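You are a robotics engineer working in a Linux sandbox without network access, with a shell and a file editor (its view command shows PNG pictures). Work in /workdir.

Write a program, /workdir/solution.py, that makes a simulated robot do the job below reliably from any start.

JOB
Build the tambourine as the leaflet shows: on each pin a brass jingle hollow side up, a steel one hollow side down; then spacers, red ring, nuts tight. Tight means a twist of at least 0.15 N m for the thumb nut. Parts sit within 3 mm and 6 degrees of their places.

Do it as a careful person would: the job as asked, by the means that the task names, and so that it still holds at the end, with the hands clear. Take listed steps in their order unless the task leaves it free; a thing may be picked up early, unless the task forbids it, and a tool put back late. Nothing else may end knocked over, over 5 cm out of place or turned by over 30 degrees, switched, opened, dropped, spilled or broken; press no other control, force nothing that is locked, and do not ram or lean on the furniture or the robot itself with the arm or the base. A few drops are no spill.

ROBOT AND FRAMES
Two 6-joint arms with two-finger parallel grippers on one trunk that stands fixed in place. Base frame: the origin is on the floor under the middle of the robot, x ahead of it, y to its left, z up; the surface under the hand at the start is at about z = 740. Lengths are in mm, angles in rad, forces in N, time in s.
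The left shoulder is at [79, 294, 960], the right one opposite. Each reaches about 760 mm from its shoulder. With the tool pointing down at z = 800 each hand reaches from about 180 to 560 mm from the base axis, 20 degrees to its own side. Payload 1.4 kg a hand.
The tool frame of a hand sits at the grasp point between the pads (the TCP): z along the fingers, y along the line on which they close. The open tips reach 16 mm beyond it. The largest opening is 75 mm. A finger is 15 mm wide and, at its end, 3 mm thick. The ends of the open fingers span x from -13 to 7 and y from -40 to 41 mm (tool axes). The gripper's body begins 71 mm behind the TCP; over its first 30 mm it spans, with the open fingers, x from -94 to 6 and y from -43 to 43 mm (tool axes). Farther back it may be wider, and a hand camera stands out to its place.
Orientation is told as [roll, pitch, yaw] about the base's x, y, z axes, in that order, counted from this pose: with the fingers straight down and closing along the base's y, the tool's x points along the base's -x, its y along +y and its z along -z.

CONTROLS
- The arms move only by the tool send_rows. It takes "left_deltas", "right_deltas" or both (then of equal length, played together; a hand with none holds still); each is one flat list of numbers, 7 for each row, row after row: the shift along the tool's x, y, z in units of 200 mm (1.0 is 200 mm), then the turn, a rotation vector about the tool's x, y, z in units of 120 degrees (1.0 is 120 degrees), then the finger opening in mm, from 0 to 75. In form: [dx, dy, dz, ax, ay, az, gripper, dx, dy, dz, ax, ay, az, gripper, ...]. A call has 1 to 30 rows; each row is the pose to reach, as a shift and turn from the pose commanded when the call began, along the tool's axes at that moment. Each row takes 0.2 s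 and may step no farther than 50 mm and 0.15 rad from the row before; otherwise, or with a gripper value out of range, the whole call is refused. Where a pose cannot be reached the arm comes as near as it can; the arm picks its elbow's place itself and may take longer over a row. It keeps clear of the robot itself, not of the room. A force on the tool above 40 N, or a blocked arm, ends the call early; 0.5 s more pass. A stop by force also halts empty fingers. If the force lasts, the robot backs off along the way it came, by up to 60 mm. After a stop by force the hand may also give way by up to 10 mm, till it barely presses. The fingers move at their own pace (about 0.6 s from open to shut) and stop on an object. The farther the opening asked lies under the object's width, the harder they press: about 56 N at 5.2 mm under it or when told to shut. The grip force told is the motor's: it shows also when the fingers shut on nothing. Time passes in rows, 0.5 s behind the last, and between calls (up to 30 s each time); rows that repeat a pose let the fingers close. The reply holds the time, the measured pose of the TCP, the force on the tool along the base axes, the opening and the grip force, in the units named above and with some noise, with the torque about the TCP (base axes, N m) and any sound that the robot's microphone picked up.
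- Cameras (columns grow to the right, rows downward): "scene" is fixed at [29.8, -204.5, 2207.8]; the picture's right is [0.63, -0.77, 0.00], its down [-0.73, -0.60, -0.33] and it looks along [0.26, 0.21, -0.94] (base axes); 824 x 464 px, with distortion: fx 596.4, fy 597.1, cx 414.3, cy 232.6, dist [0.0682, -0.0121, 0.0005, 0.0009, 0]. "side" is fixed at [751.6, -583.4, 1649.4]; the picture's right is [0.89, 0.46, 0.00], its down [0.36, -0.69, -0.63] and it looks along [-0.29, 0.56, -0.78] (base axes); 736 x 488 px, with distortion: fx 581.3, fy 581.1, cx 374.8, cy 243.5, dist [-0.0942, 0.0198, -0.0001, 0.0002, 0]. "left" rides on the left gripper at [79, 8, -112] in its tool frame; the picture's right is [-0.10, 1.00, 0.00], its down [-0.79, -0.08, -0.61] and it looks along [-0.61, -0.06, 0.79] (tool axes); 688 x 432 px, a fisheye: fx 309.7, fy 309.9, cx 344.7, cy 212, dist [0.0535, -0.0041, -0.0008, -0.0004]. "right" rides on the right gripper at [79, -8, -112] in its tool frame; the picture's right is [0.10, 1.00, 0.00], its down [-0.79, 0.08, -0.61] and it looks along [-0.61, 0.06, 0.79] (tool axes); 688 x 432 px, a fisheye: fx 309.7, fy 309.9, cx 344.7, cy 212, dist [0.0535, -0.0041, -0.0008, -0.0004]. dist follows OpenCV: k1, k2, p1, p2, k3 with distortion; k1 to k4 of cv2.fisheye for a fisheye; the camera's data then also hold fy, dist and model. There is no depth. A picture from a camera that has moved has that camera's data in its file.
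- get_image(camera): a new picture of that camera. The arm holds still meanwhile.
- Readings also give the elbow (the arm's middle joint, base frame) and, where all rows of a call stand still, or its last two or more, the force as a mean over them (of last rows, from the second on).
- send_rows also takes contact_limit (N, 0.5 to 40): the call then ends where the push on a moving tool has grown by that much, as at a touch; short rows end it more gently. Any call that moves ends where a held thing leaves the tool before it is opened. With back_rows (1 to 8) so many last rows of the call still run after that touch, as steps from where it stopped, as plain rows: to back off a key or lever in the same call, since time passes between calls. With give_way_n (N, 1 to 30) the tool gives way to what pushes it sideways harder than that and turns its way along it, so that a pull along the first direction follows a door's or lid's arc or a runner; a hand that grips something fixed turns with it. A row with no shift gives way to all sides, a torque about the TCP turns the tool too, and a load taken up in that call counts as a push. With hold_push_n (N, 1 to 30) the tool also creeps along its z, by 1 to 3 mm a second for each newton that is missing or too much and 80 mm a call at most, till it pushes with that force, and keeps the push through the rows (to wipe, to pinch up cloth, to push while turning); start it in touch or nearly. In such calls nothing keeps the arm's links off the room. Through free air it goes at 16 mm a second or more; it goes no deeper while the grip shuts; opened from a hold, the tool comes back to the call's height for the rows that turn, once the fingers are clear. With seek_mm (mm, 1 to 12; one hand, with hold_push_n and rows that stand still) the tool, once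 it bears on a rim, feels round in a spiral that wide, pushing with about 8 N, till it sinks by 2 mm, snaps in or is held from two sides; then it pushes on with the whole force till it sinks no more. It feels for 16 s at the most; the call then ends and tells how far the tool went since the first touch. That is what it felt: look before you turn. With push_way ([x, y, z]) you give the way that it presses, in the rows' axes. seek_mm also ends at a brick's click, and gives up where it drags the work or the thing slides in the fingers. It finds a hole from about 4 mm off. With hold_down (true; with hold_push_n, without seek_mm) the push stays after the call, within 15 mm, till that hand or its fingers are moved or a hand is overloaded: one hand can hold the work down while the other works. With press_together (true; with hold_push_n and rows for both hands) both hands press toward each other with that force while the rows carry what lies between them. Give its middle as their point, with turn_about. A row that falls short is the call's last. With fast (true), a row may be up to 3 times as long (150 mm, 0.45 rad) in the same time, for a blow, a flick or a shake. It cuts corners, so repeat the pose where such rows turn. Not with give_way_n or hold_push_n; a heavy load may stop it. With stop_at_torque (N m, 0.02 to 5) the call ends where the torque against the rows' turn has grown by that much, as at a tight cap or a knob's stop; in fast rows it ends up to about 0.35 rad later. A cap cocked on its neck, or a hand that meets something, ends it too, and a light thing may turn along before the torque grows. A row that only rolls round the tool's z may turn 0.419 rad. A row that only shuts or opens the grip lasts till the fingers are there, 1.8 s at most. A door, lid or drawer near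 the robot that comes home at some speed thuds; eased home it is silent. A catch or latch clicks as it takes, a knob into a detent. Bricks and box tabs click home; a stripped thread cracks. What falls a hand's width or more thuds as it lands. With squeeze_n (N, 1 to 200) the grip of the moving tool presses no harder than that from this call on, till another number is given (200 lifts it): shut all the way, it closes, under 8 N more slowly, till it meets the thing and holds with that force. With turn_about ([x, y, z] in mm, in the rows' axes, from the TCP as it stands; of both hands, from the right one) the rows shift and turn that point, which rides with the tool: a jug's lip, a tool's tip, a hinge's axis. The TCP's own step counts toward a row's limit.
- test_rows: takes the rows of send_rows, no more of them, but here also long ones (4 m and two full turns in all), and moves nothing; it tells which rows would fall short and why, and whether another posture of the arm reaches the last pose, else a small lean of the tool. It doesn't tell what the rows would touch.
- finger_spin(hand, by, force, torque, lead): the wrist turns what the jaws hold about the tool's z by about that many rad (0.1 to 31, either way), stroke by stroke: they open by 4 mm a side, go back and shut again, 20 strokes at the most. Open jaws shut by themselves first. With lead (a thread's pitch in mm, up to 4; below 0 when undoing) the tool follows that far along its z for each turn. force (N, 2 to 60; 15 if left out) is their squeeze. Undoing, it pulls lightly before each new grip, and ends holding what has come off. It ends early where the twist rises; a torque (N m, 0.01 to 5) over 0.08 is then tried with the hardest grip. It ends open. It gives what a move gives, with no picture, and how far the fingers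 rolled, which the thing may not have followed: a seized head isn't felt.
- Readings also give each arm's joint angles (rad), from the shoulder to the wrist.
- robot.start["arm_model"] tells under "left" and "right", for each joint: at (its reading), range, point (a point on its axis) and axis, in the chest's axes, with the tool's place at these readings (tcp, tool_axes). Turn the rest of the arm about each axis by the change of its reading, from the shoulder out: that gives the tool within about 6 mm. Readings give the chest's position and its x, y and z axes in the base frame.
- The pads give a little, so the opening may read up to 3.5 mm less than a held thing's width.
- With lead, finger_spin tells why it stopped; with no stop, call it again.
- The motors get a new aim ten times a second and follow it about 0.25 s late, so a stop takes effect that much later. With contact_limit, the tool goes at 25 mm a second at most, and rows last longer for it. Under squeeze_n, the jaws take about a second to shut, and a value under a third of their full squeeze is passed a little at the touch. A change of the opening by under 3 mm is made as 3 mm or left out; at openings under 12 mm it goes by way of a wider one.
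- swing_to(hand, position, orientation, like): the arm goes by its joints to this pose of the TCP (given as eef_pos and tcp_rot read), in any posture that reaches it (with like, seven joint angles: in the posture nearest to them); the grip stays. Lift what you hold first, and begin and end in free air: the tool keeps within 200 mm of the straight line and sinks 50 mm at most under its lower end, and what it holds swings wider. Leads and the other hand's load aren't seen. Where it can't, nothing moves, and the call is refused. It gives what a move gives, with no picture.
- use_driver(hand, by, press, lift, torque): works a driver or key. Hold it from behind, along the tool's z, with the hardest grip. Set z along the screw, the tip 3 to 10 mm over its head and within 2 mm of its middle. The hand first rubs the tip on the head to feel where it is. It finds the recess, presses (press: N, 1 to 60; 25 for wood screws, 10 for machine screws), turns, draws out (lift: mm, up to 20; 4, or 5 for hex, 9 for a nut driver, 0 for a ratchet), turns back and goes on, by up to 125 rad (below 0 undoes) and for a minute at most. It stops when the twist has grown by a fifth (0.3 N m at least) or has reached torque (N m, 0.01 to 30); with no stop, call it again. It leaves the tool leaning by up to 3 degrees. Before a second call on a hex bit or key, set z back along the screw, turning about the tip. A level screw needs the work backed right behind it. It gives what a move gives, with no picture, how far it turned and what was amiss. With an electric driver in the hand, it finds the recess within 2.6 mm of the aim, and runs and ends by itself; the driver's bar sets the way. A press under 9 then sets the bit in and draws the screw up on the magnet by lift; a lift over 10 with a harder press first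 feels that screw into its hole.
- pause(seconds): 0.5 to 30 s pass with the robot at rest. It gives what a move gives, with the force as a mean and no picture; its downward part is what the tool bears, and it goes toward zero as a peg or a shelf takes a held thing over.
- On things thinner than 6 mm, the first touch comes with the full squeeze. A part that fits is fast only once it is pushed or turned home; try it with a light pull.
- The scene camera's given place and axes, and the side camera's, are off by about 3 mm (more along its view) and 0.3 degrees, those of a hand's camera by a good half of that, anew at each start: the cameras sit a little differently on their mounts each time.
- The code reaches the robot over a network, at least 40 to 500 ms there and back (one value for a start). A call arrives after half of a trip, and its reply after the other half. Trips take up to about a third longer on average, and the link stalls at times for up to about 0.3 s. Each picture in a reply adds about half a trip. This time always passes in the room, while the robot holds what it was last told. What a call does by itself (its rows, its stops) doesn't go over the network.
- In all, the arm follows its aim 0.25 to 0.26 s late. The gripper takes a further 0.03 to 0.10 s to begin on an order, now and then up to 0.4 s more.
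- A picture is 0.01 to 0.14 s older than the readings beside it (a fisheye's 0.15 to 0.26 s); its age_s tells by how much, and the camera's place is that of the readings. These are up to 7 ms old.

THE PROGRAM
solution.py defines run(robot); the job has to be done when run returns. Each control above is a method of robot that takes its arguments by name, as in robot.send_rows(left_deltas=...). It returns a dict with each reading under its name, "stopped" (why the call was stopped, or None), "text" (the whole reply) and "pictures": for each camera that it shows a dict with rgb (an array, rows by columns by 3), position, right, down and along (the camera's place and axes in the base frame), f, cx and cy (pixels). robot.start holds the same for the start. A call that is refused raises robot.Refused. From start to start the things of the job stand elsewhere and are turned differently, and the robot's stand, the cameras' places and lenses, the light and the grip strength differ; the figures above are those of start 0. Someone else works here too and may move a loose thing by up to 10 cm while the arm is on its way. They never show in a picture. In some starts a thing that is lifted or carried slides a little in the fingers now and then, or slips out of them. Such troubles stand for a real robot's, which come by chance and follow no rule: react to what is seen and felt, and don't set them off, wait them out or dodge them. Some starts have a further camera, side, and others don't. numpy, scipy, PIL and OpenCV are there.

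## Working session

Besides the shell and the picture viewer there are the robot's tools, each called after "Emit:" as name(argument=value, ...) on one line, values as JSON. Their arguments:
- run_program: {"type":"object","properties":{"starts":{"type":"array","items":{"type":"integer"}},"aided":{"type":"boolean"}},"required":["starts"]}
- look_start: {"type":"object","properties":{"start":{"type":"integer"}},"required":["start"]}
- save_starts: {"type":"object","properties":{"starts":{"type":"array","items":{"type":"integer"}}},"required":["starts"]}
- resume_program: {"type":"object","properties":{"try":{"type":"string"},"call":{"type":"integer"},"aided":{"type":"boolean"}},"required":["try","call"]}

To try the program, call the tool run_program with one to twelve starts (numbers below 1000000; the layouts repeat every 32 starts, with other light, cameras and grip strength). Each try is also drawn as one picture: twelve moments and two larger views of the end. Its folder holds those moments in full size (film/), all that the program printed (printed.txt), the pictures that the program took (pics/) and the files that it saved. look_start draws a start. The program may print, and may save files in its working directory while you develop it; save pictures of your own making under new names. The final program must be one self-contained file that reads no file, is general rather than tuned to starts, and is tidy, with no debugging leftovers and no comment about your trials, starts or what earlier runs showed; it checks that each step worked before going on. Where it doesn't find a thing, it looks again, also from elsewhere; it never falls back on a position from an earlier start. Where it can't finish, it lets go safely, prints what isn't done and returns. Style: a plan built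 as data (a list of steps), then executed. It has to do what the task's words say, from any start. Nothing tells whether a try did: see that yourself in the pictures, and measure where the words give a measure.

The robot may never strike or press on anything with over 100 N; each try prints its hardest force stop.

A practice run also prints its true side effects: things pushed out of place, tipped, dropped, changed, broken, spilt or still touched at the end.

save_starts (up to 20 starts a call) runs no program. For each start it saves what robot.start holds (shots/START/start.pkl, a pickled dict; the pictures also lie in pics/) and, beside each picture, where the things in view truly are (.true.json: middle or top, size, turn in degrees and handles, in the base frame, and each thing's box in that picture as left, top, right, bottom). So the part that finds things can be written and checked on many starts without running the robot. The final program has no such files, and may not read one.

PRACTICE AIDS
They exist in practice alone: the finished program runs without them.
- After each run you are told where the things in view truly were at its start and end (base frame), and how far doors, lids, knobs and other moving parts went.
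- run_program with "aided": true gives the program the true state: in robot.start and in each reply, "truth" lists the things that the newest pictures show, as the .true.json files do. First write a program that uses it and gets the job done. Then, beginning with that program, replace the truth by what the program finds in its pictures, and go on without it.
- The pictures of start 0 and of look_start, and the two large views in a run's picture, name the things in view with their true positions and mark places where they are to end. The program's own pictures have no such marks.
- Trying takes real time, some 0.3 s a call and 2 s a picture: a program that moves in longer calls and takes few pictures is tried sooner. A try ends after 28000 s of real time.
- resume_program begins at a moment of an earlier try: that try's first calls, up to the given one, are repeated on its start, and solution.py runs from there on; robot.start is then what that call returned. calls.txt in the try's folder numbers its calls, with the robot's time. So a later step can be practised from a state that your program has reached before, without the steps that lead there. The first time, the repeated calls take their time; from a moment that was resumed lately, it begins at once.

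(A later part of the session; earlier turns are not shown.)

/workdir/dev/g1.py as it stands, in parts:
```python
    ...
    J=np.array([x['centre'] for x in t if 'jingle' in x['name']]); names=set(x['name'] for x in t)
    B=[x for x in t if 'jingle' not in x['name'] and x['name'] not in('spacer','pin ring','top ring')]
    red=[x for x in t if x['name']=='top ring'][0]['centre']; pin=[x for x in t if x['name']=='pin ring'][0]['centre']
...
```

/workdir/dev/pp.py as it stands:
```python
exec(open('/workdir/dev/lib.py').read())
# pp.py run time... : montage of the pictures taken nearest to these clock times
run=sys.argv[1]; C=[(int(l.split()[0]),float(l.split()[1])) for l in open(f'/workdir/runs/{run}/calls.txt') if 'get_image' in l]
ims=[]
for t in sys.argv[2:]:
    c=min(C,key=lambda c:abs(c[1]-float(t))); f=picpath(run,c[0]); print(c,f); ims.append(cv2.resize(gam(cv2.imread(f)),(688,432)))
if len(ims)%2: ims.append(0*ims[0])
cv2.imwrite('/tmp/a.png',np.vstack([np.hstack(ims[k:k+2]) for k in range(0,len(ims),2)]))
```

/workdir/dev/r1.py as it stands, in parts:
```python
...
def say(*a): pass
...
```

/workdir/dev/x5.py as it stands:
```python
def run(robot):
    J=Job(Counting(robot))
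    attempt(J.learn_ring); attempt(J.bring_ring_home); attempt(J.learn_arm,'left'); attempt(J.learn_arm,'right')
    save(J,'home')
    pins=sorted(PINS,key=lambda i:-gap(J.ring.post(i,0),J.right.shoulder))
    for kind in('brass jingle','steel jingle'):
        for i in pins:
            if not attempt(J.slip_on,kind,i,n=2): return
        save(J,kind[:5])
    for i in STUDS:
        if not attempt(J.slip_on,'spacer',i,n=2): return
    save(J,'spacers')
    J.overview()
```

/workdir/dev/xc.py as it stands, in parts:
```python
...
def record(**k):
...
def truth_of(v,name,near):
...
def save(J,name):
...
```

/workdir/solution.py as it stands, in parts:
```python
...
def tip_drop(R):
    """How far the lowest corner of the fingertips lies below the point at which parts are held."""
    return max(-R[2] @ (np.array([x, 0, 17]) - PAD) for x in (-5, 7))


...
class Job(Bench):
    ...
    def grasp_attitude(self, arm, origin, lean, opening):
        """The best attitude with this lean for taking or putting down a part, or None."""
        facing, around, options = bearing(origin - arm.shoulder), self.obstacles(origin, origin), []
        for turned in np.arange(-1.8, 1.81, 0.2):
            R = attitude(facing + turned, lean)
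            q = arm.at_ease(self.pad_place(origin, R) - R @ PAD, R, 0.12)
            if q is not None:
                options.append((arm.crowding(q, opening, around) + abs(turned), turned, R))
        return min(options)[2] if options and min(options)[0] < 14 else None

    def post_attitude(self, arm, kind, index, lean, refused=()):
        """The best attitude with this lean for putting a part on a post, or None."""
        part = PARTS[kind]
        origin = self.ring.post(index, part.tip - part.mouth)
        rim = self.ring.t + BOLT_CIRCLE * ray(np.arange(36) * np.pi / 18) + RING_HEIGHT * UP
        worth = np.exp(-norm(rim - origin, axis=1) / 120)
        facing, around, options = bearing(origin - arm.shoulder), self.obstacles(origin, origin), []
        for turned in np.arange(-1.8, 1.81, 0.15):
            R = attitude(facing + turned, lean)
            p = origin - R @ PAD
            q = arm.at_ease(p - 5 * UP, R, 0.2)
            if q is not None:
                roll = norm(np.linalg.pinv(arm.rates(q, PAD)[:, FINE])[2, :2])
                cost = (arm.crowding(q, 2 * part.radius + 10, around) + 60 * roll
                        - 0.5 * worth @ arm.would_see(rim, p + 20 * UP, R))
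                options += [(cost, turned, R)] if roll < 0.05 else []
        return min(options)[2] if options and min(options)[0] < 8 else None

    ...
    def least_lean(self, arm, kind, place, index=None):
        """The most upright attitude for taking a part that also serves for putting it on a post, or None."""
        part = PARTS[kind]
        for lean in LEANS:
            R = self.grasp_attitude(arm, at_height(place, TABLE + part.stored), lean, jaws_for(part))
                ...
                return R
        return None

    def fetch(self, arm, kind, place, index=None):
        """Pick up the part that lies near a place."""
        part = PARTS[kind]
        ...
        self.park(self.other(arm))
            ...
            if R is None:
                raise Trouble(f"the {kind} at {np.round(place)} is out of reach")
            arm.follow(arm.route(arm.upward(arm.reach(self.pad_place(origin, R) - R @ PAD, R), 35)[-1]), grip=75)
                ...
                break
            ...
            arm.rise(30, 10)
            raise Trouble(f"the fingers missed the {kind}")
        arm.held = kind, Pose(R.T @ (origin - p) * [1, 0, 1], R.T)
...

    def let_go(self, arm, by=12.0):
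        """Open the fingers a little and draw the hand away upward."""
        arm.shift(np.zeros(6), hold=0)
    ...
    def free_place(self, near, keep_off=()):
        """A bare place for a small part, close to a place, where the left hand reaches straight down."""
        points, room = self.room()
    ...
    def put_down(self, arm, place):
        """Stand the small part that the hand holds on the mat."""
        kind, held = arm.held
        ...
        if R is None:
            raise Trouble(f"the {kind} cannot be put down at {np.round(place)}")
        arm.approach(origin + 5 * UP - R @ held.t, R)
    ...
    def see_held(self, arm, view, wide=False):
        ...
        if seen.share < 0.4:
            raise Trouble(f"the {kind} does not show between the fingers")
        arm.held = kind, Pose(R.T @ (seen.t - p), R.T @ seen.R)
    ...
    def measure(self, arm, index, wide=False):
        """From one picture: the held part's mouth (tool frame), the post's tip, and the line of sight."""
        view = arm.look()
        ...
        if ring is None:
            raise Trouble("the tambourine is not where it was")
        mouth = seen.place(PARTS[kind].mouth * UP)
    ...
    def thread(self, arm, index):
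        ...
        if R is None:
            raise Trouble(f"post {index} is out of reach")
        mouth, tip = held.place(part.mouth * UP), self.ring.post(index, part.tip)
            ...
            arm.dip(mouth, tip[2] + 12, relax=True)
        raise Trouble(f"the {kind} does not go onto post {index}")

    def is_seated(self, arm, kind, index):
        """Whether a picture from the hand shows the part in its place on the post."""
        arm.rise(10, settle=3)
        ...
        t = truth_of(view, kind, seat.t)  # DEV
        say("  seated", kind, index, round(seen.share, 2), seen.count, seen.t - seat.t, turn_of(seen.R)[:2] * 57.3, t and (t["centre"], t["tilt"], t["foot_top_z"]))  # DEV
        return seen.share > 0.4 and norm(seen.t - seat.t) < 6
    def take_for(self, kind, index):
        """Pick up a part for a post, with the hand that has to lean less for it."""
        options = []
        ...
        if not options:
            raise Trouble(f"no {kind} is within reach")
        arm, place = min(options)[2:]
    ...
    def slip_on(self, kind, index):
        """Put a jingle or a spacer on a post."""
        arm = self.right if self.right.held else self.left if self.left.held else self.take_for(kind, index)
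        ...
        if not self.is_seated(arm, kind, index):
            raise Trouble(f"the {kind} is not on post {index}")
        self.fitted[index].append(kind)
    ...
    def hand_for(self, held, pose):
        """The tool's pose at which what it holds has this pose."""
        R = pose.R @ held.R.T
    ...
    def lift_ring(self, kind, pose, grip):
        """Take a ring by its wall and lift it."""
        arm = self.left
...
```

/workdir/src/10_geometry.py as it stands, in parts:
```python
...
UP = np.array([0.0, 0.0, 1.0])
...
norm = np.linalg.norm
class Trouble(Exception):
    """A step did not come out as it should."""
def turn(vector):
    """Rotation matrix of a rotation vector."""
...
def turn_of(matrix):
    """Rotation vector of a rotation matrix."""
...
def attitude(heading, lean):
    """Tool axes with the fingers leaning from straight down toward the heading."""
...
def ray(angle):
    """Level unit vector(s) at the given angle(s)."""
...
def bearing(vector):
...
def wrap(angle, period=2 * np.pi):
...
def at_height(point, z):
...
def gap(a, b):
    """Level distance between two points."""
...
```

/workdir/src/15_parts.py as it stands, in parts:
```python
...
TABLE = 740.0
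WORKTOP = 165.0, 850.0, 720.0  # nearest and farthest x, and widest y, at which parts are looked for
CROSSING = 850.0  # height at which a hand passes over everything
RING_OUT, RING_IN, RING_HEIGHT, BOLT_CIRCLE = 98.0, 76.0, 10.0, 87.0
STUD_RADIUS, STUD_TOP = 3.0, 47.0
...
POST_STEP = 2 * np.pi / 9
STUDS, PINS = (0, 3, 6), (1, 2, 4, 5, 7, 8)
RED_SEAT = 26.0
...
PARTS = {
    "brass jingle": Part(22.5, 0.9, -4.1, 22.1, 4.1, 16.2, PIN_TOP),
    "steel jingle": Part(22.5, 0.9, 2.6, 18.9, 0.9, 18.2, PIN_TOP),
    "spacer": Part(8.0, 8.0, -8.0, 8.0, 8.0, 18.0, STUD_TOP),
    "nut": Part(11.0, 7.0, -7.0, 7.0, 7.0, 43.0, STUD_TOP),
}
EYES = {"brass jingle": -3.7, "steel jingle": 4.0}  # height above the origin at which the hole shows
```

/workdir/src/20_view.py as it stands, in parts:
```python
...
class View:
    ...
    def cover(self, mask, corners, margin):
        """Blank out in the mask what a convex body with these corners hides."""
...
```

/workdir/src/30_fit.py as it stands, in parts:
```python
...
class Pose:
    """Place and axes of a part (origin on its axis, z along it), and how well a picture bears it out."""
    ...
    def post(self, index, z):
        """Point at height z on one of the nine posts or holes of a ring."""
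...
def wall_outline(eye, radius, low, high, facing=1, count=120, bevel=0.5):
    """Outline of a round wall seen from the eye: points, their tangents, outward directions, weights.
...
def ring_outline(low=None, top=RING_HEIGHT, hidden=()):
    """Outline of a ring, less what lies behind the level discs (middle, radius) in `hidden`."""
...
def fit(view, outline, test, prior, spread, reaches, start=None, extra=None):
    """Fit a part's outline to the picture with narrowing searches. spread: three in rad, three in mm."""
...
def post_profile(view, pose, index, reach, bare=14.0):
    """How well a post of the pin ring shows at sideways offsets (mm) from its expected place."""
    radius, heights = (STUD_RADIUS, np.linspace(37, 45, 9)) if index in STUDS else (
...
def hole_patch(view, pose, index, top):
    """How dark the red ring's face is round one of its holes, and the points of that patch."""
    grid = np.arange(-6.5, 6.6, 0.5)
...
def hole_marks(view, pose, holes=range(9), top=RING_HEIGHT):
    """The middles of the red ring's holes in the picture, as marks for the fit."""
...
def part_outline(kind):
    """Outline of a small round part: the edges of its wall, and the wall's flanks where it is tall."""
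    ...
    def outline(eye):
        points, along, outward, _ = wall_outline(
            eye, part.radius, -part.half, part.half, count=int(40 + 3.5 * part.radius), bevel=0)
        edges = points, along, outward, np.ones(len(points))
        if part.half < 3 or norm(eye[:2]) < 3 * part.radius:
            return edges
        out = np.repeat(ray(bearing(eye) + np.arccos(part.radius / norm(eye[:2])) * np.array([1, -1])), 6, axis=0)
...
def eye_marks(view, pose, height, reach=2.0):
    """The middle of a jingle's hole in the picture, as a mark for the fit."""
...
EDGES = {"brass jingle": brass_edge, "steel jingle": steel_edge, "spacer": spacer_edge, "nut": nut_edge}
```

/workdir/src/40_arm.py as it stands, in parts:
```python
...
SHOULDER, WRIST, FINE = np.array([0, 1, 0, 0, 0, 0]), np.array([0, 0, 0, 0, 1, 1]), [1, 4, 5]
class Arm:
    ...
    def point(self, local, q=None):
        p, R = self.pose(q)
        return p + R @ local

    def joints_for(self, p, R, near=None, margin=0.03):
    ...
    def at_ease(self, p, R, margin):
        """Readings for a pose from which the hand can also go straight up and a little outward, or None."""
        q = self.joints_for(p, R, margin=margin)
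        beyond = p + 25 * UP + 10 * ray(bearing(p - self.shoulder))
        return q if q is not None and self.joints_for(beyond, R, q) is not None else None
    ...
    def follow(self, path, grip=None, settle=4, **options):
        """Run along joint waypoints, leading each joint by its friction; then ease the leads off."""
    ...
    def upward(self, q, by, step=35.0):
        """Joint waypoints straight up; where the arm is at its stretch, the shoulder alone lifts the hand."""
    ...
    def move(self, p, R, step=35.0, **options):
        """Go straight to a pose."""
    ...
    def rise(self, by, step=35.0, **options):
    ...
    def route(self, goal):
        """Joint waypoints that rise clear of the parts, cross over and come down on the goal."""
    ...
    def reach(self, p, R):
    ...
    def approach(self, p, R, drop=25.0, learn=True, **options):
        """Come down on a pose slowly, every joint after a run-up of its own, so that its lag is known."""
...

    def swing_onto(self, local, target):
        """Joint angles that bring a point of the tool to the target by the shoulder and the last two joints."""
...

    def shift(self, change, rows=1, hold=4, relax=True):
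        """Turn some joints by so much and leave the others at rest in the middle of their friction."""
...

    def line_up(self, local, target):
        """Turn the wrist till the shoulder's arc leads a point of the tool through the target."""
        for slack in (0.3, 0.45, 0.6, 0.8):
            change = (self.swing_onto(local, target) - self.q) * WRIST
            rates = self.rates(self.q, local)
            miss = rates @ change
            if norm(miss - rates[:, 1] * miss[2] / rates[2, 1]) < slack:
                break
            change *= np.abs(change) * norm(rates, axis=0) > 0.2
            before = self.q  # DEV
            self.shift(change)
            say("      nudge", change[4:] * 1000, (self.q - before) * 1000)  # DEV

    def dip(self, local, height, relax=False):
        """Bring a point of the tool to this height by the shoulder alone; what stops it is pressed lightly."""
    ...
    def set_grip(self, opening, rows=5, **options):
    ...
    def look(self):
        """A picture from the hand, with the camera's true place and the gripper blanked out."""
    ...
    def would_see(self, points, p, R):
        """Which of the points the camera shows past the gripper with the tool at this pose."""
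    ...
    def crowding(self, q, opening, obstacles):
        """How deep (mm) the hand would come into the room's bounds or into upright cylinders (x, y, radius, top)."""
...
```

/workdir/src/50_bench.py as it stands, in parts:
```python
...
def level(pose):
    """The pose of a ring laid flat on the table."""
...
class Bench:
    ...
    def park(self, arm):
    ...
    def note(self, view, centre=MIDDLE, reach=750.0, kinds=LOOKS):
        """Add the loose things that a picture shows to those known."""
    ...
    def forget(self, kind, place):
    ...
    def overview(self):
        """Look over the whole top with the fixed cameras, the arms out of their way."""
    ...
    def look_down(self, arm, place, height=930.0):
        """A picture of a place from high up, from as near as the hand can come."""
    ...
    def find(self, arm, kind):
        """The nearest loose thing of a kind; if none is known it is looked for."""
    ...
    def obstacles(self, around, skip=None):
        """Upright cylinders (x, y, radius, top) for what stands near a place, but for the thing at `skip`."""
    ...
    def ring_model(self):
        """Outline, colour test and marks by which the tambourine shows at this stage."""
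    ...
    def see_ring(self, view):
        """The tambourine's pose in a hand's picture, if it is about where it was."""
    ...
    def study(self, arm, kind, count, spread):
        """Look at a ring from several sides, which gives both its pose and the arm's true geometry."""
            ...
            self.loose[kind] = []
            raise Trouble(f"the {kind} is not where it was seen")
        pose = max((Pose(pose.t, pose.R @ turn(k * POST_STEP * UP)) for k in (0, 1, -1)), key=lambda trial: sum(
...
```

```bash
cd /workdir
python - <<'E'
p='src/30_fit.py'; s=open(p).read()
s=s.replace('''        points, along, outward, _ = wall_outline(
            eye, part.radius, -part.half, part.half, count=int(40 + 3.5 * part.radius), bevel=0)
        edges = points, along, outward, np.ones(len(points))
''','''        points, along, outward, _ = wall_outline(
            eye, part.radius, -part.half, part.half, count=int(40 + 3.5 * part.radius), bevel=0)
        mirroring = (kind == "steel jingle") & (outward @ eye - part.radius > 0.25 * norm(eye))
        edges = points, along, outward, np.where(mirroring, 0.0, 1.0)
''')
open(p,'w').write(s)
p='src/40_arm.py'; s=open(p).read()
s=s.replace("beyond = p + 25 * UP + 10 * ray(bearing(p - self.shoulder))","beyond = p + 25 * UP + 22 * ray(bearing(p - self.shoulder))")
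open(p,'w').write(s)
p='src/15_parts.py'; s=open(p).read()
s=s.replace("CROSSING = 850.0","BOARD = 10.0  # thickness of the board on which the jingles are kept\nCROSSING = 850.0")
open(p,'w').write(s)
E
cat > src/60_job.py <<'E'


# ------------------------------------------------------------------------------- handling small parts

PAD = np.array([-1.0, 0.0, 10.0])  # the point between the fingertips at which parts are held
LEANS = np.arange(0, 0.99, 0.06)
WIDE, NARROW = (8, 5, 3, 2, 2), (4, 2, 2)


def tip_drop(R):
    """How far the lowest corner of the fingertips lies below the point at which parts are held."""
    return max(-R[2] @ (np.array([x, 0, 17]) - PAD) for x in (-5, 7))


def jaws_for(part):
    return min(2 * part.radius + 24, 70)


def lean_of(R):
    return np.arccos(np.clip(abs(R[2, 2]), 0, 1))


def within(frame, pose):
    """A pose told in the frame (position, axes)."""
    return Pose(frame[1].T @ (pose.t - frame[0]), frame[1].T @ pose.R)


def carried(frame, pose):
    """The base frame's pose of what has this pose in the frame (position, axes)."""
    return Pose(frame[0] + frame[1] @ pose.t, frame[1] @ pose.R)


def see_part(view, kind, prior, spread, reaches, eye=False, start=None):
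    marks = (lambda view, pose: eye_marks(view, pose, EYES[kind])) if eye and kind in EYES else None
    return fit(view, part_outline(kind), EDGES[kind], prior, spread, reaches, start, marks)


class Handwork(Bench):
    """Taking, putting down and threading jingles, spacers and nuts."""

    def __init__(self, robot):
        super().__init__(robot)
        self.depth_error = {kind: 0.0 for kind in PARTS}

    def other(self, arm):
        return self.left if arm is self.right else self.right

    def pad_place(self, origin, R):
        """Where the hand holds a part whose origin is there, its fingertips clear of the mat or the board."""
        floor = TABLE + (BOARD + 2 if origin[2] > TABLE + BOARD + 4 else 3.5)
        return at_height(origin, max(origin[2], floor + tip_drop(R)))

    def grasp_attitude(self, arm, origin, lean, opening):
        """The best attitude with this lean for taking or putting down a part, or None."""
        facing, around, options = bearing(origin - arm.shoulder), self.obstacles(origin, origin), []
        for turned in np.arange(-1.8, 1.81, 0.2):
            R = attitude(facing + turned, lean)
            q = arm.at_ease(self.pad_place(origin, R) - R @ PAD, R, 0.12)
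            if q is not None:
                options.append((arm.crowding(q, opening, around) + abs(turned), turned, R))
        return min(options)[2] if options and min(options)[0] < 14 else None

    def post_attitude(self, arm, kind, index, lean):
        """The best attitude with this lean for putting a part on a post, or None."""
        part = PARTS[kind]
        origin = self.ring.post(index, part.tip - part.mouth)
        rim = self.ring.t + BOLT_CIRCLE * ray(np.arange(36) * np.pi / 18) + RING_HEIGHT * UP
        worth = np.exp(-norm(rim - origin, axis=1) / 120)
        facing, around, options = bearing(origin - arm.shoulder), self.obstacles(origin, origin), []
        for turned in np.arange(-1.8, 1.81, 0.15):
            R = attitude(facing + turned, lean)
            p = origin - R @ PAD
            q = arm.at_ease(p - 10 * UP, R, 0.2)
            if q is not None:
                roll = norm(np.linalg.pinv(arm.rates(q, PAD)[:, FINE])[2, :2])
                cost = (arm.crowding(q, 2 * part.radius + 10, around) + 60 * roll
                        - 0.5 * worth @ arm.would_see(rim, p + 20 * UP, R))
                options += [(cost, turned, R)] if roll < 0.05 else []
        return min(options)[2] if options and min(options)[0] < 8 else None

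    def least_lean(self, arm, kind, place, index=None):
        """The most upright attitude for taking a part that also serves for putting it on a post, or None."""
        part = PARTS[kind]
        for lean in LEANS:
            R = self.grasp_attitude(arm, at_height(place, TABLE + part.stored), lean, jaws_for(part))
            if R is not None and (index is None or self.post_attitude(arm, kind, index, lean) is not None):
                return R
        return None

    def fetch(self, arm, kind, place, index=None):
        """Pick up the part that lies near a place."""
        part = PARTS[kind]
        opening, origin = jaws_for(part), at_height(place, TABLE + part.stored)
        self.park(self.other(arm))
        for _ in range(4):
            R = self.least_lean(arm, kind, origin, index)
            if R is None:
                raise Trouble(f"the {kind} at {np.round(place)} is out of reach")
            arm.follow(arm.route(arm.upward(arm.reach(self.pad_place(origin, R) - R @ PAD, R), 35)[-1]), grip=75)
            view = arm.look()
            self.forget(kind, place)
            self.note(view, origin, 130.0, [kind])
            near = [known for known in self.loose[kind] if gap(known, origin) < 130]
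            if not near:
                raise Trouble(f"the {kind} is not where it was seen")
            place = min(near, key=lambda known: gap(known, origin))
            seen = see_part(view, kind, Pose(at_height(place, origin[2])), [0.01, 0.01, 0.01, 4, 4, 1.0], WIDE)
            t = truth_of(view, kind, origin)  # DEV
            say("  fetch", arm.side, kind, np.round(place[:2]), "lean", round(lean_of(R), 2), round(seen.share, 2), seen.count, seen.t - at_height(place, origin[2]), t and seen.t - t["centre"])  # DEV
            moved, origin = gap(place, origin), seen.t if seen.share > 0.4 else at_height(place, origin[2])
            if moved < 20:
                break
        for slack in (2.0, 2.4, 2.8, 3.2):
            arm.approach(self.pad_place(origin, R) - R @ PAD, R, grip=opening)
            seen = see_part(arm.look(), kind, Pose(origin), [0.01, 0.01, 0.01, 2, 2, 1.5], WIDE)
            say("  around", round(seen.share, 2), seen.count, seen.t - origin, arm.point(PAD) - self.pad_place(seen.t, R))  # DEV
            if seen.share < 0.35:
                arm.rise(30, 10)
                raise Trouble(f"the {kind} does not show between the fingers")
            origin = seen.t
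            if np.abs(arm.point(PAD) - self.pad_place(origin, R)).max() < slack:
                break
        held = within(arm.pose(), Pose(origin))
        arm.set_grip(0, squeeze_n=40)
        say("  closed", arm.opening, held.t)  # DEV
        if abs(arm.opening - 2 * part.radius + 1) > 3:
            arm.set_grip(opening)
            arm.rise(30, 10)
            raise Trouble(f"the fingers missed the {kind}")
        arm.held = kind, Pose(held.t * [1, 0, 1], held.R)
        self.forget(kind, place)
        arm.rise(16, 6)

    def let_go(self, arm, by=12.0):
        """Open the fingers a little and draw the hand away upward."""
        arm.shift(np.zeros(6), hold=0)
        arm.set_grip(arm.opening + by, 4)
        arm.held = None
        arm.rise(30, 10)

    def free_place(self, near, keep_off=()):
        """A bare place for a small part, close to a place, where the left hand reaches straight down."""
        points, room = self.room()
        cost = norm(points[..., :2] - near[:2], axis=2) + 20 * np.clip(50 - room, 0, None)
        cost += 20 * np.clip(norm(points[..., :2] - self.left.shoulder[:2], axis=2) - 430, 0, None)
        cost += 20 * np.clip(300 - points[..., 0], 0, None) + 20 * np.clip(points[..., 1] - 520, 0, None)
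        for centre in keep_off:
            cost += 20 * np.clip(165 - norm(points[..., :2] - centre[:2], axis=2), 0, None)
        return at_height(points[np.unravel_index(cost.argmin(), cost.shape)], TABLE)

    def put_down(self, arm, place):
        """Stand the small part that the hand holds on the mat."""
        kind, held = arm.held
        origin = at_height(place, TABLE + PARTS[kind].fallen)
        R = self.grasp_attitude(arm, origin, lean_of(held.R), 2 * PARTS[kind].radius + 12)
        if R is None:
            raise Trouble(f"the {kind} cannot be put down at {np.round(place)}")
        arm.approach(origin + 5 * UP - R @ held.t, R)
        arm.dip(held.t, origin[2] - 2)
        self.loose[kind].append(at_height(arm.point(held.t), TABLE))
        self.let_go(arm)

    def see_held(self, arm, view, wide=False):
        """Bring the held part's pose in the hand up to date from a picture; it may have slid or turned."""
        kind, held = arm.held
        part, R, prior = PARTS[kind], view.tool[1], carried(view.tool, held)
        seen = see_part(view, kind, prior, [0.03, 0.03, 0.01, 1.2, 1.2, 1.2], WIDE if wide else NARROW, True)
        if seen.share < 0.6 or norm(seen.t - prior.t) > 2.5:
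            for slide, tilt in itertools.product((0, -4, 4, -8, 8), (0, -0.3, 0.3)):
                start = Pose(prior.t + slide * view.R[:, 1], turn(tilt * R[:, 1]) @ prior.R)
                trial = see_part(view, kind, start, [0.06, 0.06, 0.01, 3, 3, 3], WIDE, True)
                if trial.share > seen.share + 0.08 and abs(within(view.tool, trial).t[1]) < 2.5:
                    seen = trial
        arm.held = kind, within(view.tool, seen)
        say("    held", round(seen.share, 2), seen.count, arm.held[1].t, turn_of(seen.R)[:2] * 57.3)  # DEV
        if seen.share < 0.4:
            arm.held = kind, held
            raise Trouble(f"the {kind} does not show between the fingers")
        view.cover(view.free, seen.place(np.vstack([
            (part.radius + 1) * ray(np.arange(12) * np.pi / 6) + z * UP for z in (-part.half - 1, part.half + 2)])), 2)
        return seen

    def measure(self, arm, index, wide=False):
        """From one picture: the held part's mouth (tool frame), the post's tip, and the line of sight."""
        view = arm.look()
        kind, seen = arm.held[0], self.see_held(arm, view, wide)
        ring = self.see_ring(view)
        if ring is None:
            raise Trouble("the tambourine is not where it was")
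        mouth = seen.place(PARTS[kind].mouth * UP)
        sight = (mouth - view.p) / norm(mouth - view.p)
        a, b = truth_of(view, kind, mouth), truth_of(view, "pin ring", mouth)  # DEV
        record(arm=arm.side, kind=kind, index=index, call=CALLS[0], p=view.p, R=view.R, tool=view.tool, opening=arm.opening, seen=seen, ring=ring, fitted=[list(f) for f in self.fitted], a=a, b=b, capped=self.capped)  # DEV
        if a and b and gap(a["centre"], mouth) < 20:  # DEV
            e = (seen.t - ring.post(index, 0)) - (np.array(a["centre"]) - at_height(b["centre"], 740) - (self.ring.post(index, 0) - self.ring.t))  # DEV
            h = ray(bearing(sight))  # DEV
            say("    TRUTH", kind, np.array([e @ h, e @ np.cross(UP, h), e[2]]), round(np.degrees(np.arccos(-sight[2]))))  # DEV
        p, R = view.tool
        return R.T @ (mouth + self.depth_error[kind] * sight - p), ring.post(index, PARTS[kind].tip), sight

    def hover(self, arm, index):
        """Hold the part level over a post, so that the wrist alone can line it up. Gives what measure does."""
        kind, held = arm.held
        part = PARTS[kind]
        R = self.post_attitude(arm, kind, index, lean_of(held.R))
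        if R is None:
            raise Trouble(f"post {index} is out of reach")
        mouth, tip = held.place(part.mouth * UP), self.ring.post(index, part.tip)
        for _ in range(4):
            touch = arm.reach(tip - R @ mouth, R)
            arm.approach(*arm.pose(touch + SHOULDER * 22 / arm.rates(touch, mouth)[2, 1]), drop=15)
            mouth, tip, sight = self.measure(arm, index, True)
            axis = R @ arm.held[1].R[:, 2]
            say("   hover", (arm.swing_onto(mouth, tip) - arm.q)[FINE] * 1000, arm.point(mouth) - tip)  # DEV
            if axis[2] < np.cos(0.09):
                R = turn(np.cross(axis, UP)) @ R
            elif (np.abs(arm.swing_onto(mouth, tip) - arm.q)[4:] < [0.04, 0.18]).all():
                break
        return mouth, tip, sight

    def thread(self, arm, index):
        """Bring the held part's hole over the tip of a post and down onto it, feeling about if it bears on it."""
        kind = arm.held[0]
        mouth, tip, sight = self.hover(arm, index)
        ahead = ray(bearing(sight))
        aside = np.cross(UP, ahead)
        for forth, across in ((0, 0), (0, 0), (-1.6, 0), (1.6, 0), (-3.2, 0), (3.2, 0), (0, 1.3), (0, -1.3)):
            arm.line_up(mouth, tip + forth * ahead + across * aside)
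            for push in (8, 12):
                arm.dip(mouth, tip[2] - push)
                depth = tip[2] - arm.point(mouth)[2]
                e = arm.point(mouth) - tip  # DEV
                say("   dip", push, np.array([e @ ahead, e @ aside, e[2]]), arm.force)  # DEV
                if not 1.2 < depth < 4.5:
                    break
            mouth, tip, sight = self.measure(arm, index)
            offset = arm.point(mouth) - tip
            say("   contact", np.array([offset @ ahead, offset @ aside, offset[2]]))  # DEV
            if depth >= 4.5 and offset[2] < -2.5 and abs(offset @ aside) < 2 and abs(offset @ ahead) < 4:
                return
            if abs(depth) < 3 and abs(offset[2] / sight[2]) < 4:
                mouth = mouth - offset[2] / sight[2] * arm.pose()[1].T @ sight
                self.depth_error[kind] -= 0.5 * offset[2] * sight[2]
            arm.dip(mouth, tip[2] + 12, relax=True)
        raise Trouble(f"the {kind} does not go onto post {index}")

    def is_seated(self, arm, kind, index):
        """Whether a picture from the hand shows the part in its place on the post."""
        arm.rise(10, settle=3)
        view = arm.look()
        seat = Pose(self.ring.post(index, PARTS[kind].seat))
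        seen = see_part(view, kind, seat, [0.05, 0.05, 0.01, 3, 3, 1.5], WIDE)
        t = truth_of(view, kind, seat.t)  # DEV
        say("  seated", kind, index, round(seen.share, 2), seen.count, seen.t - seat.t, turn_of(seen.R)[:2] * 57.3, t and (t["centre"], t["tilt"], t["foot_top_z"]))  # DEV
        return seen.share > 0.4 and norm(seen.t - seat.t) < 6

    def take_for(self, kind, index):
        """Pick up a part for a post, with the hand that has to lean less for it."""
        options = []
        for arm in (self.right, self.left) if "jingle" in kind else (self.left,):
            place = self.find(arm, kind)
            R = self.least_lean(arm, kind, place, index)
            if R is not None:
                options.append((lean_of(R) + 0.15 * len(options), arm.side, arm, place))
        if not options:
            raise Trouble(f"no {kind} is within reach")
        arm, place = min(options)[2:]
        self.fetch(arm, kind, place, index)
        return arm

    def slip_on(self, kind, index):
        """Put a jingle or a spacer on a post."""
        arm = self.right if self.right.held else self.left if self.left.held else self.take_for(kind, index)
        self.thread(arm, index)
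        if kind == "spacer":
            p, R = arm.pose()
            arm.move(p - 12 * UP, R, 4, settle=1)
        self.let_go(arm)
        if not self.is_seated(arm, kind, index):
            raise Trouble(f"the {kind} is not on post {index}")
        self.fitted[index].append(kind)
E
cat > src/70_rings.py <<'E'


# ------------------------------------------------------------------------------ handling the two rings

HOME = np.array([345.0, 20.0, TABLE])  # where both hands reach every post of the ring
BETWEEN_POSTS = (np.arange(9) + 0.5) * POST_STEP
HOLES = BOLT_CIRCLE * ray(np.array(STUDS) * POST_STEP)


def hand_for(held, pose):
    """The tool's pose at which what it holds has this pose."""
    R = pose.R @ held.R.T
    return pose.t - R @ held.t, R


class Ringwork(Handwork):
    """Moving the rings, and putting the red one on."""

    def ring_grips(self, pose):
        """Ways of holding a ring by its wall (its pose in the left hand), the easiest first."""
        arm, around, options = self.left, self.obstacles(pose.t, pose.t), []
        for angle, side in itertools.product(BETWEEN_POSTS, (1, -1)):
            for lean in LEANS[::2]:
                R = attitude(pose.yaw + angle + side * np.pi / 2, lean)
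                p = pose.place(BOLT_CIRCLE * ray(angle) + (2 + tip_drop(R)) * UP) - R @ PAD
                q = arm.at_ease(p, R, 0.12)
                if q is not None:
                    options.append((arm.crowding(q, 46, around) + 8 * lean + 0.5 * abs(q[5]), within((p, R), pose)))
                    break
        return [grip for cost, grip in sorted(options, key=lambda option: option[0]) if cost < 20]

    def lift_ring(self, kind, pose, grip):
        """Take a ring by its wall and lift it."""
        arm = self.left
        outline, test, marks = self.ring_model() if kind == "pin ring" else (ring_outline(0.0), red_edge, hole_marks)
        p, R = hand_for(grip, pose)
        arm.follow(arm.route(arm.upward(arm.reach(p, R), 45)[-1]), grip=75)
        seen = fit(arm.look(), outline, test, pose, [0.005, 0.005, 0.03, 6, 6, 2], (12, 6, 3, 2, 2), extra=marks)
        say("  lift", kind, round(seen.share, 2), seen.count, seen.t - pose.t, "lean", round(lean_of(R), 2))  # DEV
        if seen.share < 0.55 or seen.count < 30:
            raise Trouble(f"the {kind} is not where it was")
        pose = Pose(seen.t, level(seen).R)
        p, R = hand_for(grip, pose)
        for _ in range(3):
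            arm.approach(p + UP, R, grip=48)
            if np.abs(arm.pose()[0] - p - UP).max() < 2:
                break
        held = within(arm.pose(), pose)
        arm.set_grip(0, squeeze_n=200)
        say("  closed", arm.opening)  # DEV
        if abs(arm.opening - RING_OUT + RING_IN + 1) > 3:
            self.let_go(arm, 30)
            raise Trouble(f"the fingers missed the {kind}")
        arm.held = kind, held
        self.forget(kind, pose.t)
        arm.rise(18, 6)

    def clear_place(self, pose, dislike):
        """The least disliked place to which a ring can be moved; small parts that lie there are put aside."""
        small = [(kind, place) for kind in ("spacer", "nut") for place in self.loose[kind]]
        points, room = self.room([(pose.t, 125)] + [(place, 30) for _, place in small])
        cost = dislike(points) + 10 * np.clip(122 - room, 0, None)
        for _, place in small:
            cost += 25 * (norm(points[..., :2] - place[:2], axis=2) < 135)
        home = at_height(points[np.unravel_index(cost.argmin(), cost.shape)], TABLE)
        say("home", home, cost.min())  # DEV
        for kind, place in small:
            if gap(place, home) < 135:
                self.fetch(self.left, kind, place)
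                self.put_down(self.left, self.free_place(place, [home, pose.t, self.ring.t]))
        return home

    def carry_ring(self, kind, pose, home):
        """Move a ring to a bare place, one stud or wide hole pointing ahead if it can be; gives its new pose."""
        arm = self.left
        for grip in self.ring_grips(pose):
            options = []
            for twist in np.arange(-3, 3.1, 0.15):
                goal = Pose(home, turn(twist * UP) @ pose.R)
                q = arm.at_ease(*hand_for(grip, goal), 0.2)
                if q is not None:
                    askew = abs(wrap(goal.yaw - 0.2, 3 * POST_STEP))
                    options.append((arm.crowding(q, 40, self.obstacles(home, pose.t)) + abs(twist) + 6 * askew,
                                    twist, goal))
            if options and min(options)[0] < 9:
                break
        else:
            raise Trouble(f"the {kind} is out of reach")
        self.lift_ring(kind, pose, grip)
        grip = arm.held[1]
        p, R = hand_for(grip, min(options)[2])
        arm.approach(p + 6 * UP, R, learn=False)
        arm.dip(np.zeros(3), p[2] - 3)
        pose = level(carried(arm.pose(), grip))
        self.let_go(arm, 22)
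        return pose

    def learn_ring(self):
        self.overview()
        self.ring = self.study(self.left, "pin ring", 4, 6.0)
        self.loose["pin ring"] = []

    def bring_ring_home(self):
        """Move the pin ring to where both hands reach its posts."""
        self.note(self.look_down(self.left, HOME + [0, 90, 0]), HOME, 300.0, ["spacer", "nut"])
        home = self.clear_place(self.ring, lambda points: norm((points - HOME)[..., :2] * [1.0, 0.8], axis=2)
                                + 10 * np.clip(HOME[0] - 5 - points[..., 0], 0, None))
        self.ring = self.carry_ring("pin ring", self.ring, home)

    def learn_arm(self, side):
        arm = self.left if side == "left" else self.right
        self.park(self.other(arm))
        self.ring = self.study(arm, "pin ring", 7, 4.0 if side == "left" else 1.5)

    def capping_turn(self, grip):
        """With the red ring held so: (cost, number of posts by which to turn it onto the studs), or None."""
        arm, options = self.left, []
        rim = self.ring.t + BOLT_CIRCLE * ray(np.arange(18) * np.pi / 9) + RED_SEAT * UP
        for posts in STUDS:
            p, R = hand_for(grip, Pose(self.ring.t + STUD_TOP * UP, self.ring.R @ turn(posts * POST_STEP * UP)))
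            q = arm.at_ease(p, R, 0.2)
            if q is not None:
                options.append((arm.crowding(q, 40, []) - arm.would_see(rim, p, R).sum(), posts))
        return min(options) if options and min(options)[0] < 0 else None

    def take_red_ring(self):
        """Pick up the red ring with the hand upright; if it lies too far off for that, bring it nearer first."""
        arm = self.left
        self.park(self.right)
        for _ in range(2):
            pose = self.study(arm, "red ring", 3, 6.0)
            grips = [(self.capping_turn(grip), grip) for grip in self.ring_grips(pose) if lean_of(grip.R) < 0.3]
            grips = [(how[0] + 10 * lean_of(grip.R), grip) for how, grip in grips if how]
            if grips:
                return self.lift_ring("red ring", pose, min(grips, key=lambda option: option[0])[1])
            self.overview()
            home = self.clear_place(pose, lambda points: (
                0.3 * norm(points - pose.t, axis=2) + 3 * np.clip(330 - points[..., 0], 0, None)
                + 3 * np.clip(norm((points - arm.shoulder)[..., :2], axis=2) - 430, 0, None)
                + 10 * np.clip(235 - norm(points - self.ring.t, axis=2), 0, None)))
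            self.loose["red ring"] = [self.carry_ring("red ring", pose, home).t]
        raise Trouble("the red ring cannot be taken upright")

    def measure_rings(self):
        """From one picture: the red ring's pose in the hand, and the studs' tips in the order of its wide holes."""
        arm = self.left
        view = arm.look()
        red = fit(view, ring_outline(0.0), red_edge, carried(view.tool, arm.held[1]), [0.05, 0.05, 0.05, 4, 4, 4],
                  (16, 9, 5, 3, 2, 2), extra=hole_marks)
        say("    red", round(red.share, 2), red.count, len(hole_marks(view, red)), within(view.tool, red).t - arm.held[1].t, turn_of(within(view.tool, red).R @ arm.held[1].R.T) * 57.3, "tilt", red.R[:2, 2] * 57.3)  # DEV
        if red.share < 0.6 or red.count < 50:
            raise Trouble("the red ring does not show in the hand")
        arm.held = "red ring", within(view.tool, red)
        for angle in np.arange(24) * np.pi / 12:
            view.cover(view.free, red.place(np.array([
                r * ray(angle + more) + z * UP for r in (RING_IN, RING_OUT + 1) for more in (0, np.pi / 12)
                for z in (0, RING_HEIGHT)])), 2)
        ring = self.see_ring(view)
        a, b = truth_of(view, "top ring", red.t), truth_of(view, "pin ring", red.t)  # DEV
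        record(arm=arm.side, kind="red ring", call=CALLS[0], p=view.p, R=view.R, tool=view.tool, opening=arm.opening, seen=red, ring=ring, fitted=[list(f) for f in self.fitted], a=a, b=b, capped=False)  # DEV
        if ring is None:
            raise Trouble("the tambourine is not where it was")
        if a and b:  # DEV
            say("    TRUTH red", red.place(5 * UP) - ring.place(23.5 * UP) - (np.array(a["centre"]) - b["centre"]), round(np.degrees(wrap(red.yaw - ring.yaw - np.radians(a["yaw"] - b["yaw"]), 3 * POST_STEP)), 1), a["tilt"])  # DEV
        return ring.R @ turn(np.round(wrap(red.yaw - ring.yaw) / (3 * POST_STEP)) * 3 * POST_STEP * UP), ring.t

    def cap(self):
        """Put the red ring on, its wide holes over the studs."""
        arm = self.left
        if not arm.held:
            self.take_red_ring()
        how = self.capping_turn(arm.held[1])
        if how is None:
            raise Trouble("the red ring cannot be held over the studs")
        below = Pose(self.ring.t, self.ring.R @ turn(how[1] * POST_STEP * UP))
        for attempt in range(14):
            touch = arm.reach(*hand_for(arm.held[1], Pose(below.place(STUD_TOP * UP), below.R)))
            lift = (16 if attempt else 30) / arm.rates(touch, arm.held[1].t)[2, 1]
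            arm.approach(*arm.pose(touch + SHOULDER * lift), drop=15)
            below = Pose(*self.measure_rings()[::-1])
            holes, tips = arm.held[1].place(HOLES), below.place(HOLES + STUD_TOP * UP)
            q = arm.swing_onto(holes, tips)
            misses = arm.point(holes, q) - tips
            say("   hover", (q - arm.q)[FINE] * 1000, misses.ravel())  # DEV
            if norm(misses[:, :2], axis=1).max() > 0.55 + 0.04 * attempt or np.abs(misses[:, 2]).max() > 2:
                continue
            arm.line_up(holes, tips)
            say("   lined", (arm.point(holes, arm.swing_onto(holes, tips, [1])) - tips).ravel())  # DEV
            arm.dip(arm.held[1].t, tips[:, 2].mean() - 9)
            below = Pose(*self.measure_rings()[::-1])
            misses = arm.point(arm.held[1].place(HOLES)) - below.place(HOLES + STUD_TOP * UP)
            say("   dipped", misses.ravel(), arm.force)  # DEV
            if misses[:, 2].max() < -2.5 and norm(misses[:, :2], axis=1).max() < 2:
                break
            arm.dip(arm.held[1].t, tips[:, 2].mean() + 14, relax=True)
        else:
            raise Trouble("the red ring does not go onto the studs")
        arm.move(*hand_for(arm.held[1], Pose(below.place((RED_SEAT - 2) * UP), below.R)), 3)
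        below = Pose(*self.measure_rings()[::-1])  # DEV
        say("   lowered", (arm.point(arm.held[1].place(HOLES)) - below.place(HOLES)).ravel(), arm.force)  # DEV
        self.let_go(arm, 20)
        self.capped = True


class Job(Ringwork):
    pass
E
python - <<'E'
p='/workdir/src/40_arm.py'; s=open(p).read()
old=s[s.index("    def swing_onto"):s.index("    def shift")]
new='''    def swing_onto(self, local, target, joints=FINE):
        """Joint angles that bring points of the tool nearest to their targets by these joints alone."""
        q, points = self.q.copy(), np.atleast_2d(local)
        weight = np.tile([1, 1, 0.3], len(points))
        for _ in range(4):
            rates = np.vstack([self.rates(q, point)[:, joints] for point in points])
            q[joints] += np.linalg.lstsq(rates * weight[:, None], (target - self.point(local, q)).ravel() * weight,
                                         rcond=None)[0]
        return q

'''
s=s.replace(old,new)
s=s.replace("        return p + R @ local\n","        return p + local @ R.T\n")
old=s[s.index("    def line_up"):s.index("    def dip")]
new='''    def line_up(self, local, target):
        """Turn the wrist till the shoulder's arc leads points of the tool through their targets."""
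        for slack in (0.3, 0.45, 0.6, 0.8):
            change = (self.swing_onto(local, target) - self.q) * WRIST
            rates = np.array([self.rates(self.q, point) for point in np.atleast_2d(local)])
            misses = rates @ change
            if norm(misses - rates[..., 1] * misses[:, 2].mean() / rates[:, 2, 1].mean(), axis=1).max() < slack:
                break
            change *= np.abs(change) * norm(rates, axis=1).max(0) > 0.2
            before = self.q  # DEV
            self.shift(change)
            say("      nudge", change[4:] * 1000, (self.q - before) * 1000)  # DEV

'''
s=s.replace(old,new)
open(p,'w').write(s)
p='/workdir/dev/x5.py'; s=open(p).read()
s=s.replace("    J.overview()\n","    if not attempt(J.cap,n=2): return\n    save(J,'cap')\n    J.overview()\n")
open(p,'w').write(s)
E
./build.sh dev/xc.py dev/x5.py
```

```text
(no output)
```

Emit:
run_program(starts=[28,4], aided=true)

```text
start 28: the program ran to its end; ended at 462 s after 223 calls; force stops 0; side effects: none; picture: runs/018_start28/film.png
truly, at the start (base frame, mm): pin ring middle [450.0, 118.0, 763.0], turned -90.0 degrees; top ring middle [605.0, 392.0, 745.0], turned 2.0 degrees; brass jingle middle [423.0, -121.0, 761.0], turned -70.0 degrees; steel jingle middle [569.0, -68.0, 761.0], turned -70.0 degrees; brass jingle middle [449.0, -194.0, 761.0], turned -70.0 degrees; steel jingle middle [596.0, -142.0, 761.0], turned -70.0 degrees; brass jingle middle [475.0, -268.0, 761.0], turned -70.0 degrees; steel jingle middle [622.0, -215.0, 761.0], turned -70.0 degrees; brass jingle middle [496.0, -95.0, 761.0], turned -70.0 degrees; steel jingle middle [643.0, -42.0, 761.0], turned -70.0 degrees; brass jingle middle [522.0, -168.0, 761.0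], turned -70.0 degrees; steel jingle middle [669.0, -116.0, 761.0], turned -70.0 degrees; brass jingle middle [548.0, -242.0, 761.0], turned -70.0 degrees; steel jingle middle [695.0, -189.0, 761.0], turned -70.0 degrees; spacer middle [659.0, 220.0, 748.0], turned -109.0 degrees; spacer middle [607.0, 131.0, 748.0], turned -130.0 degrees
truly, at the end (base frame, mm): pin ring middle [341.0, 15.0, 763.0], turned -82.0 degrees; top ring middle [605.0, 392.0, 745.0], turned 2.0 degrees; brass jingle middle [345.0, 103.0, 755.0], turned -139.0 degrees; steel jingle middle [552.0, -67.0, 761.0], turned -72.0 degrees; brass jingle middle [401.0, 80.0, 755.0], turned -144.0 degrees; steel jingle middle [400.0, 80.0, 760.0], turned 45.0 degrees; brass jingle middle [415.0, -33.0, 755.0], turned 23.0 degrees; steel jingle middle [621.0, -215.0, 761.0], turned -70.0 degrees; brass jingle middle [255.0, 34.0, 755.0], turned -65.0 degrees; steel jingle middle [643.0, -42.0, 761.0], turned -71.0 degrees; brass jingle middle [368.0, -69.0, 755.0], turned 149.0 degrees; steel jingle middle [669.0, -115.0, 761.0], turned -71.0 degrees; brass jingle middle [263.0, -26.0, 755.0], turned -60.0 degrees; steel jingle middle [695.0, -189.0, 761.0], turned -71.0 degrees; spacer middle [659.0, 220.0, 748.0], turned -109.0 degrees; spacer middle [607.0, 131.0, 748.0], turned -130.0 degrees

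start 4: the program ran to its end; ended at 688 s after 317 calls; force stops 0; side effects: tb steel2 is still touched; picture: runs/018_start4/film.png
truly, at the start (base frame, mm): pin ring middle [522.0, 24.0, 763.0], turned -92.0 degrees; top ring middle [572.0, 277.0, 745.0], turned -81.0 degrees; brass jingle middle [342.0, -173.0, 761.0], turned -92.0 degrees; steel jingle middle [498.0, -178.0, 761.0], turned -92.0 degrees; brass jingle middle [340.0, -251.0, 761.0], turned -92.0 degrees; steel jingle middle [496.0, -256.0, 761.0], turned -92.0 degrees; brass jingle middle [337.0, -329.0, 761.0], turned -92.0 degrees; steel jingle middle [493.0, -334.0, 761.0], turned -92.0 degrees; brass jingle middle [420.0, -175.0, 761.0], turned -92.0 degrees; steel jingle middle [576.0, -180.0, 761.0], turned -92.0 degrees; brass jingle middle [418.0, -253.0, 761.0], turned -92.0 degrees; steel jingle middle [574.0, -258.0, 761.0], turned -92.0 degrees; brass jingle middle [415.0, -331.0, 761.0], turned -92.0 degrees; steel jingle middle [571.0, -336.0, 761.0], turned -92.0 degrees; spacer middle [364.0, 61.0, 748.0], turned -10.0 degrees; spacer middle [348.0, -51.0, 748.0], turned 53.0 degrees
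truly, at the end (base frame, mm): pin ring middle [301.0, 30.0, 763.0], turned -84.0 degrees; top ring middle [572.0, 277.0, 745.0], turned -81.0 degrees; brass jingle middle [373.0, -20.0, 755.0], turned -18.0 degrees; steel jingle middle [498.0, -178.0, 761.0], turned -92.0 degrees; brass jingle middle [308.0, 117.0, 755.0], turned -159.0 degrees; steel jingle middle [304.0, 121.0, 783.0], turned -146.0 degrees; brass jingle middle [362.0, 92.0, 755.0], turned 66.0 degrees; steel jingle middle [362.0, 92.0, 760.0], turned 69.0 degrees; brass jingle middle [221.0, -9.0, 755.0], turned -13.0 degrees; steel jingle middle [576.0, -180.0, 761.0], turned -92.0 degrees; brass jingle middle [324.0, -56.0, 755.0], turned 48.0 degrees; steel jingle middle [574.0, -258.0, 761.0], turned -92.0 degrees; brass jingle middle [215.0, 52.0, 755.0], turned 77.0 degrees; steel jingle middle [571.0, -336.0, 761.0], turned -92.0 degrees; spacer middle [348.0, 182.0, 748.0], turned 5.0 degrees; spacer middle [406.0, 152.0, 748.0], turned 22.0 degrees
```

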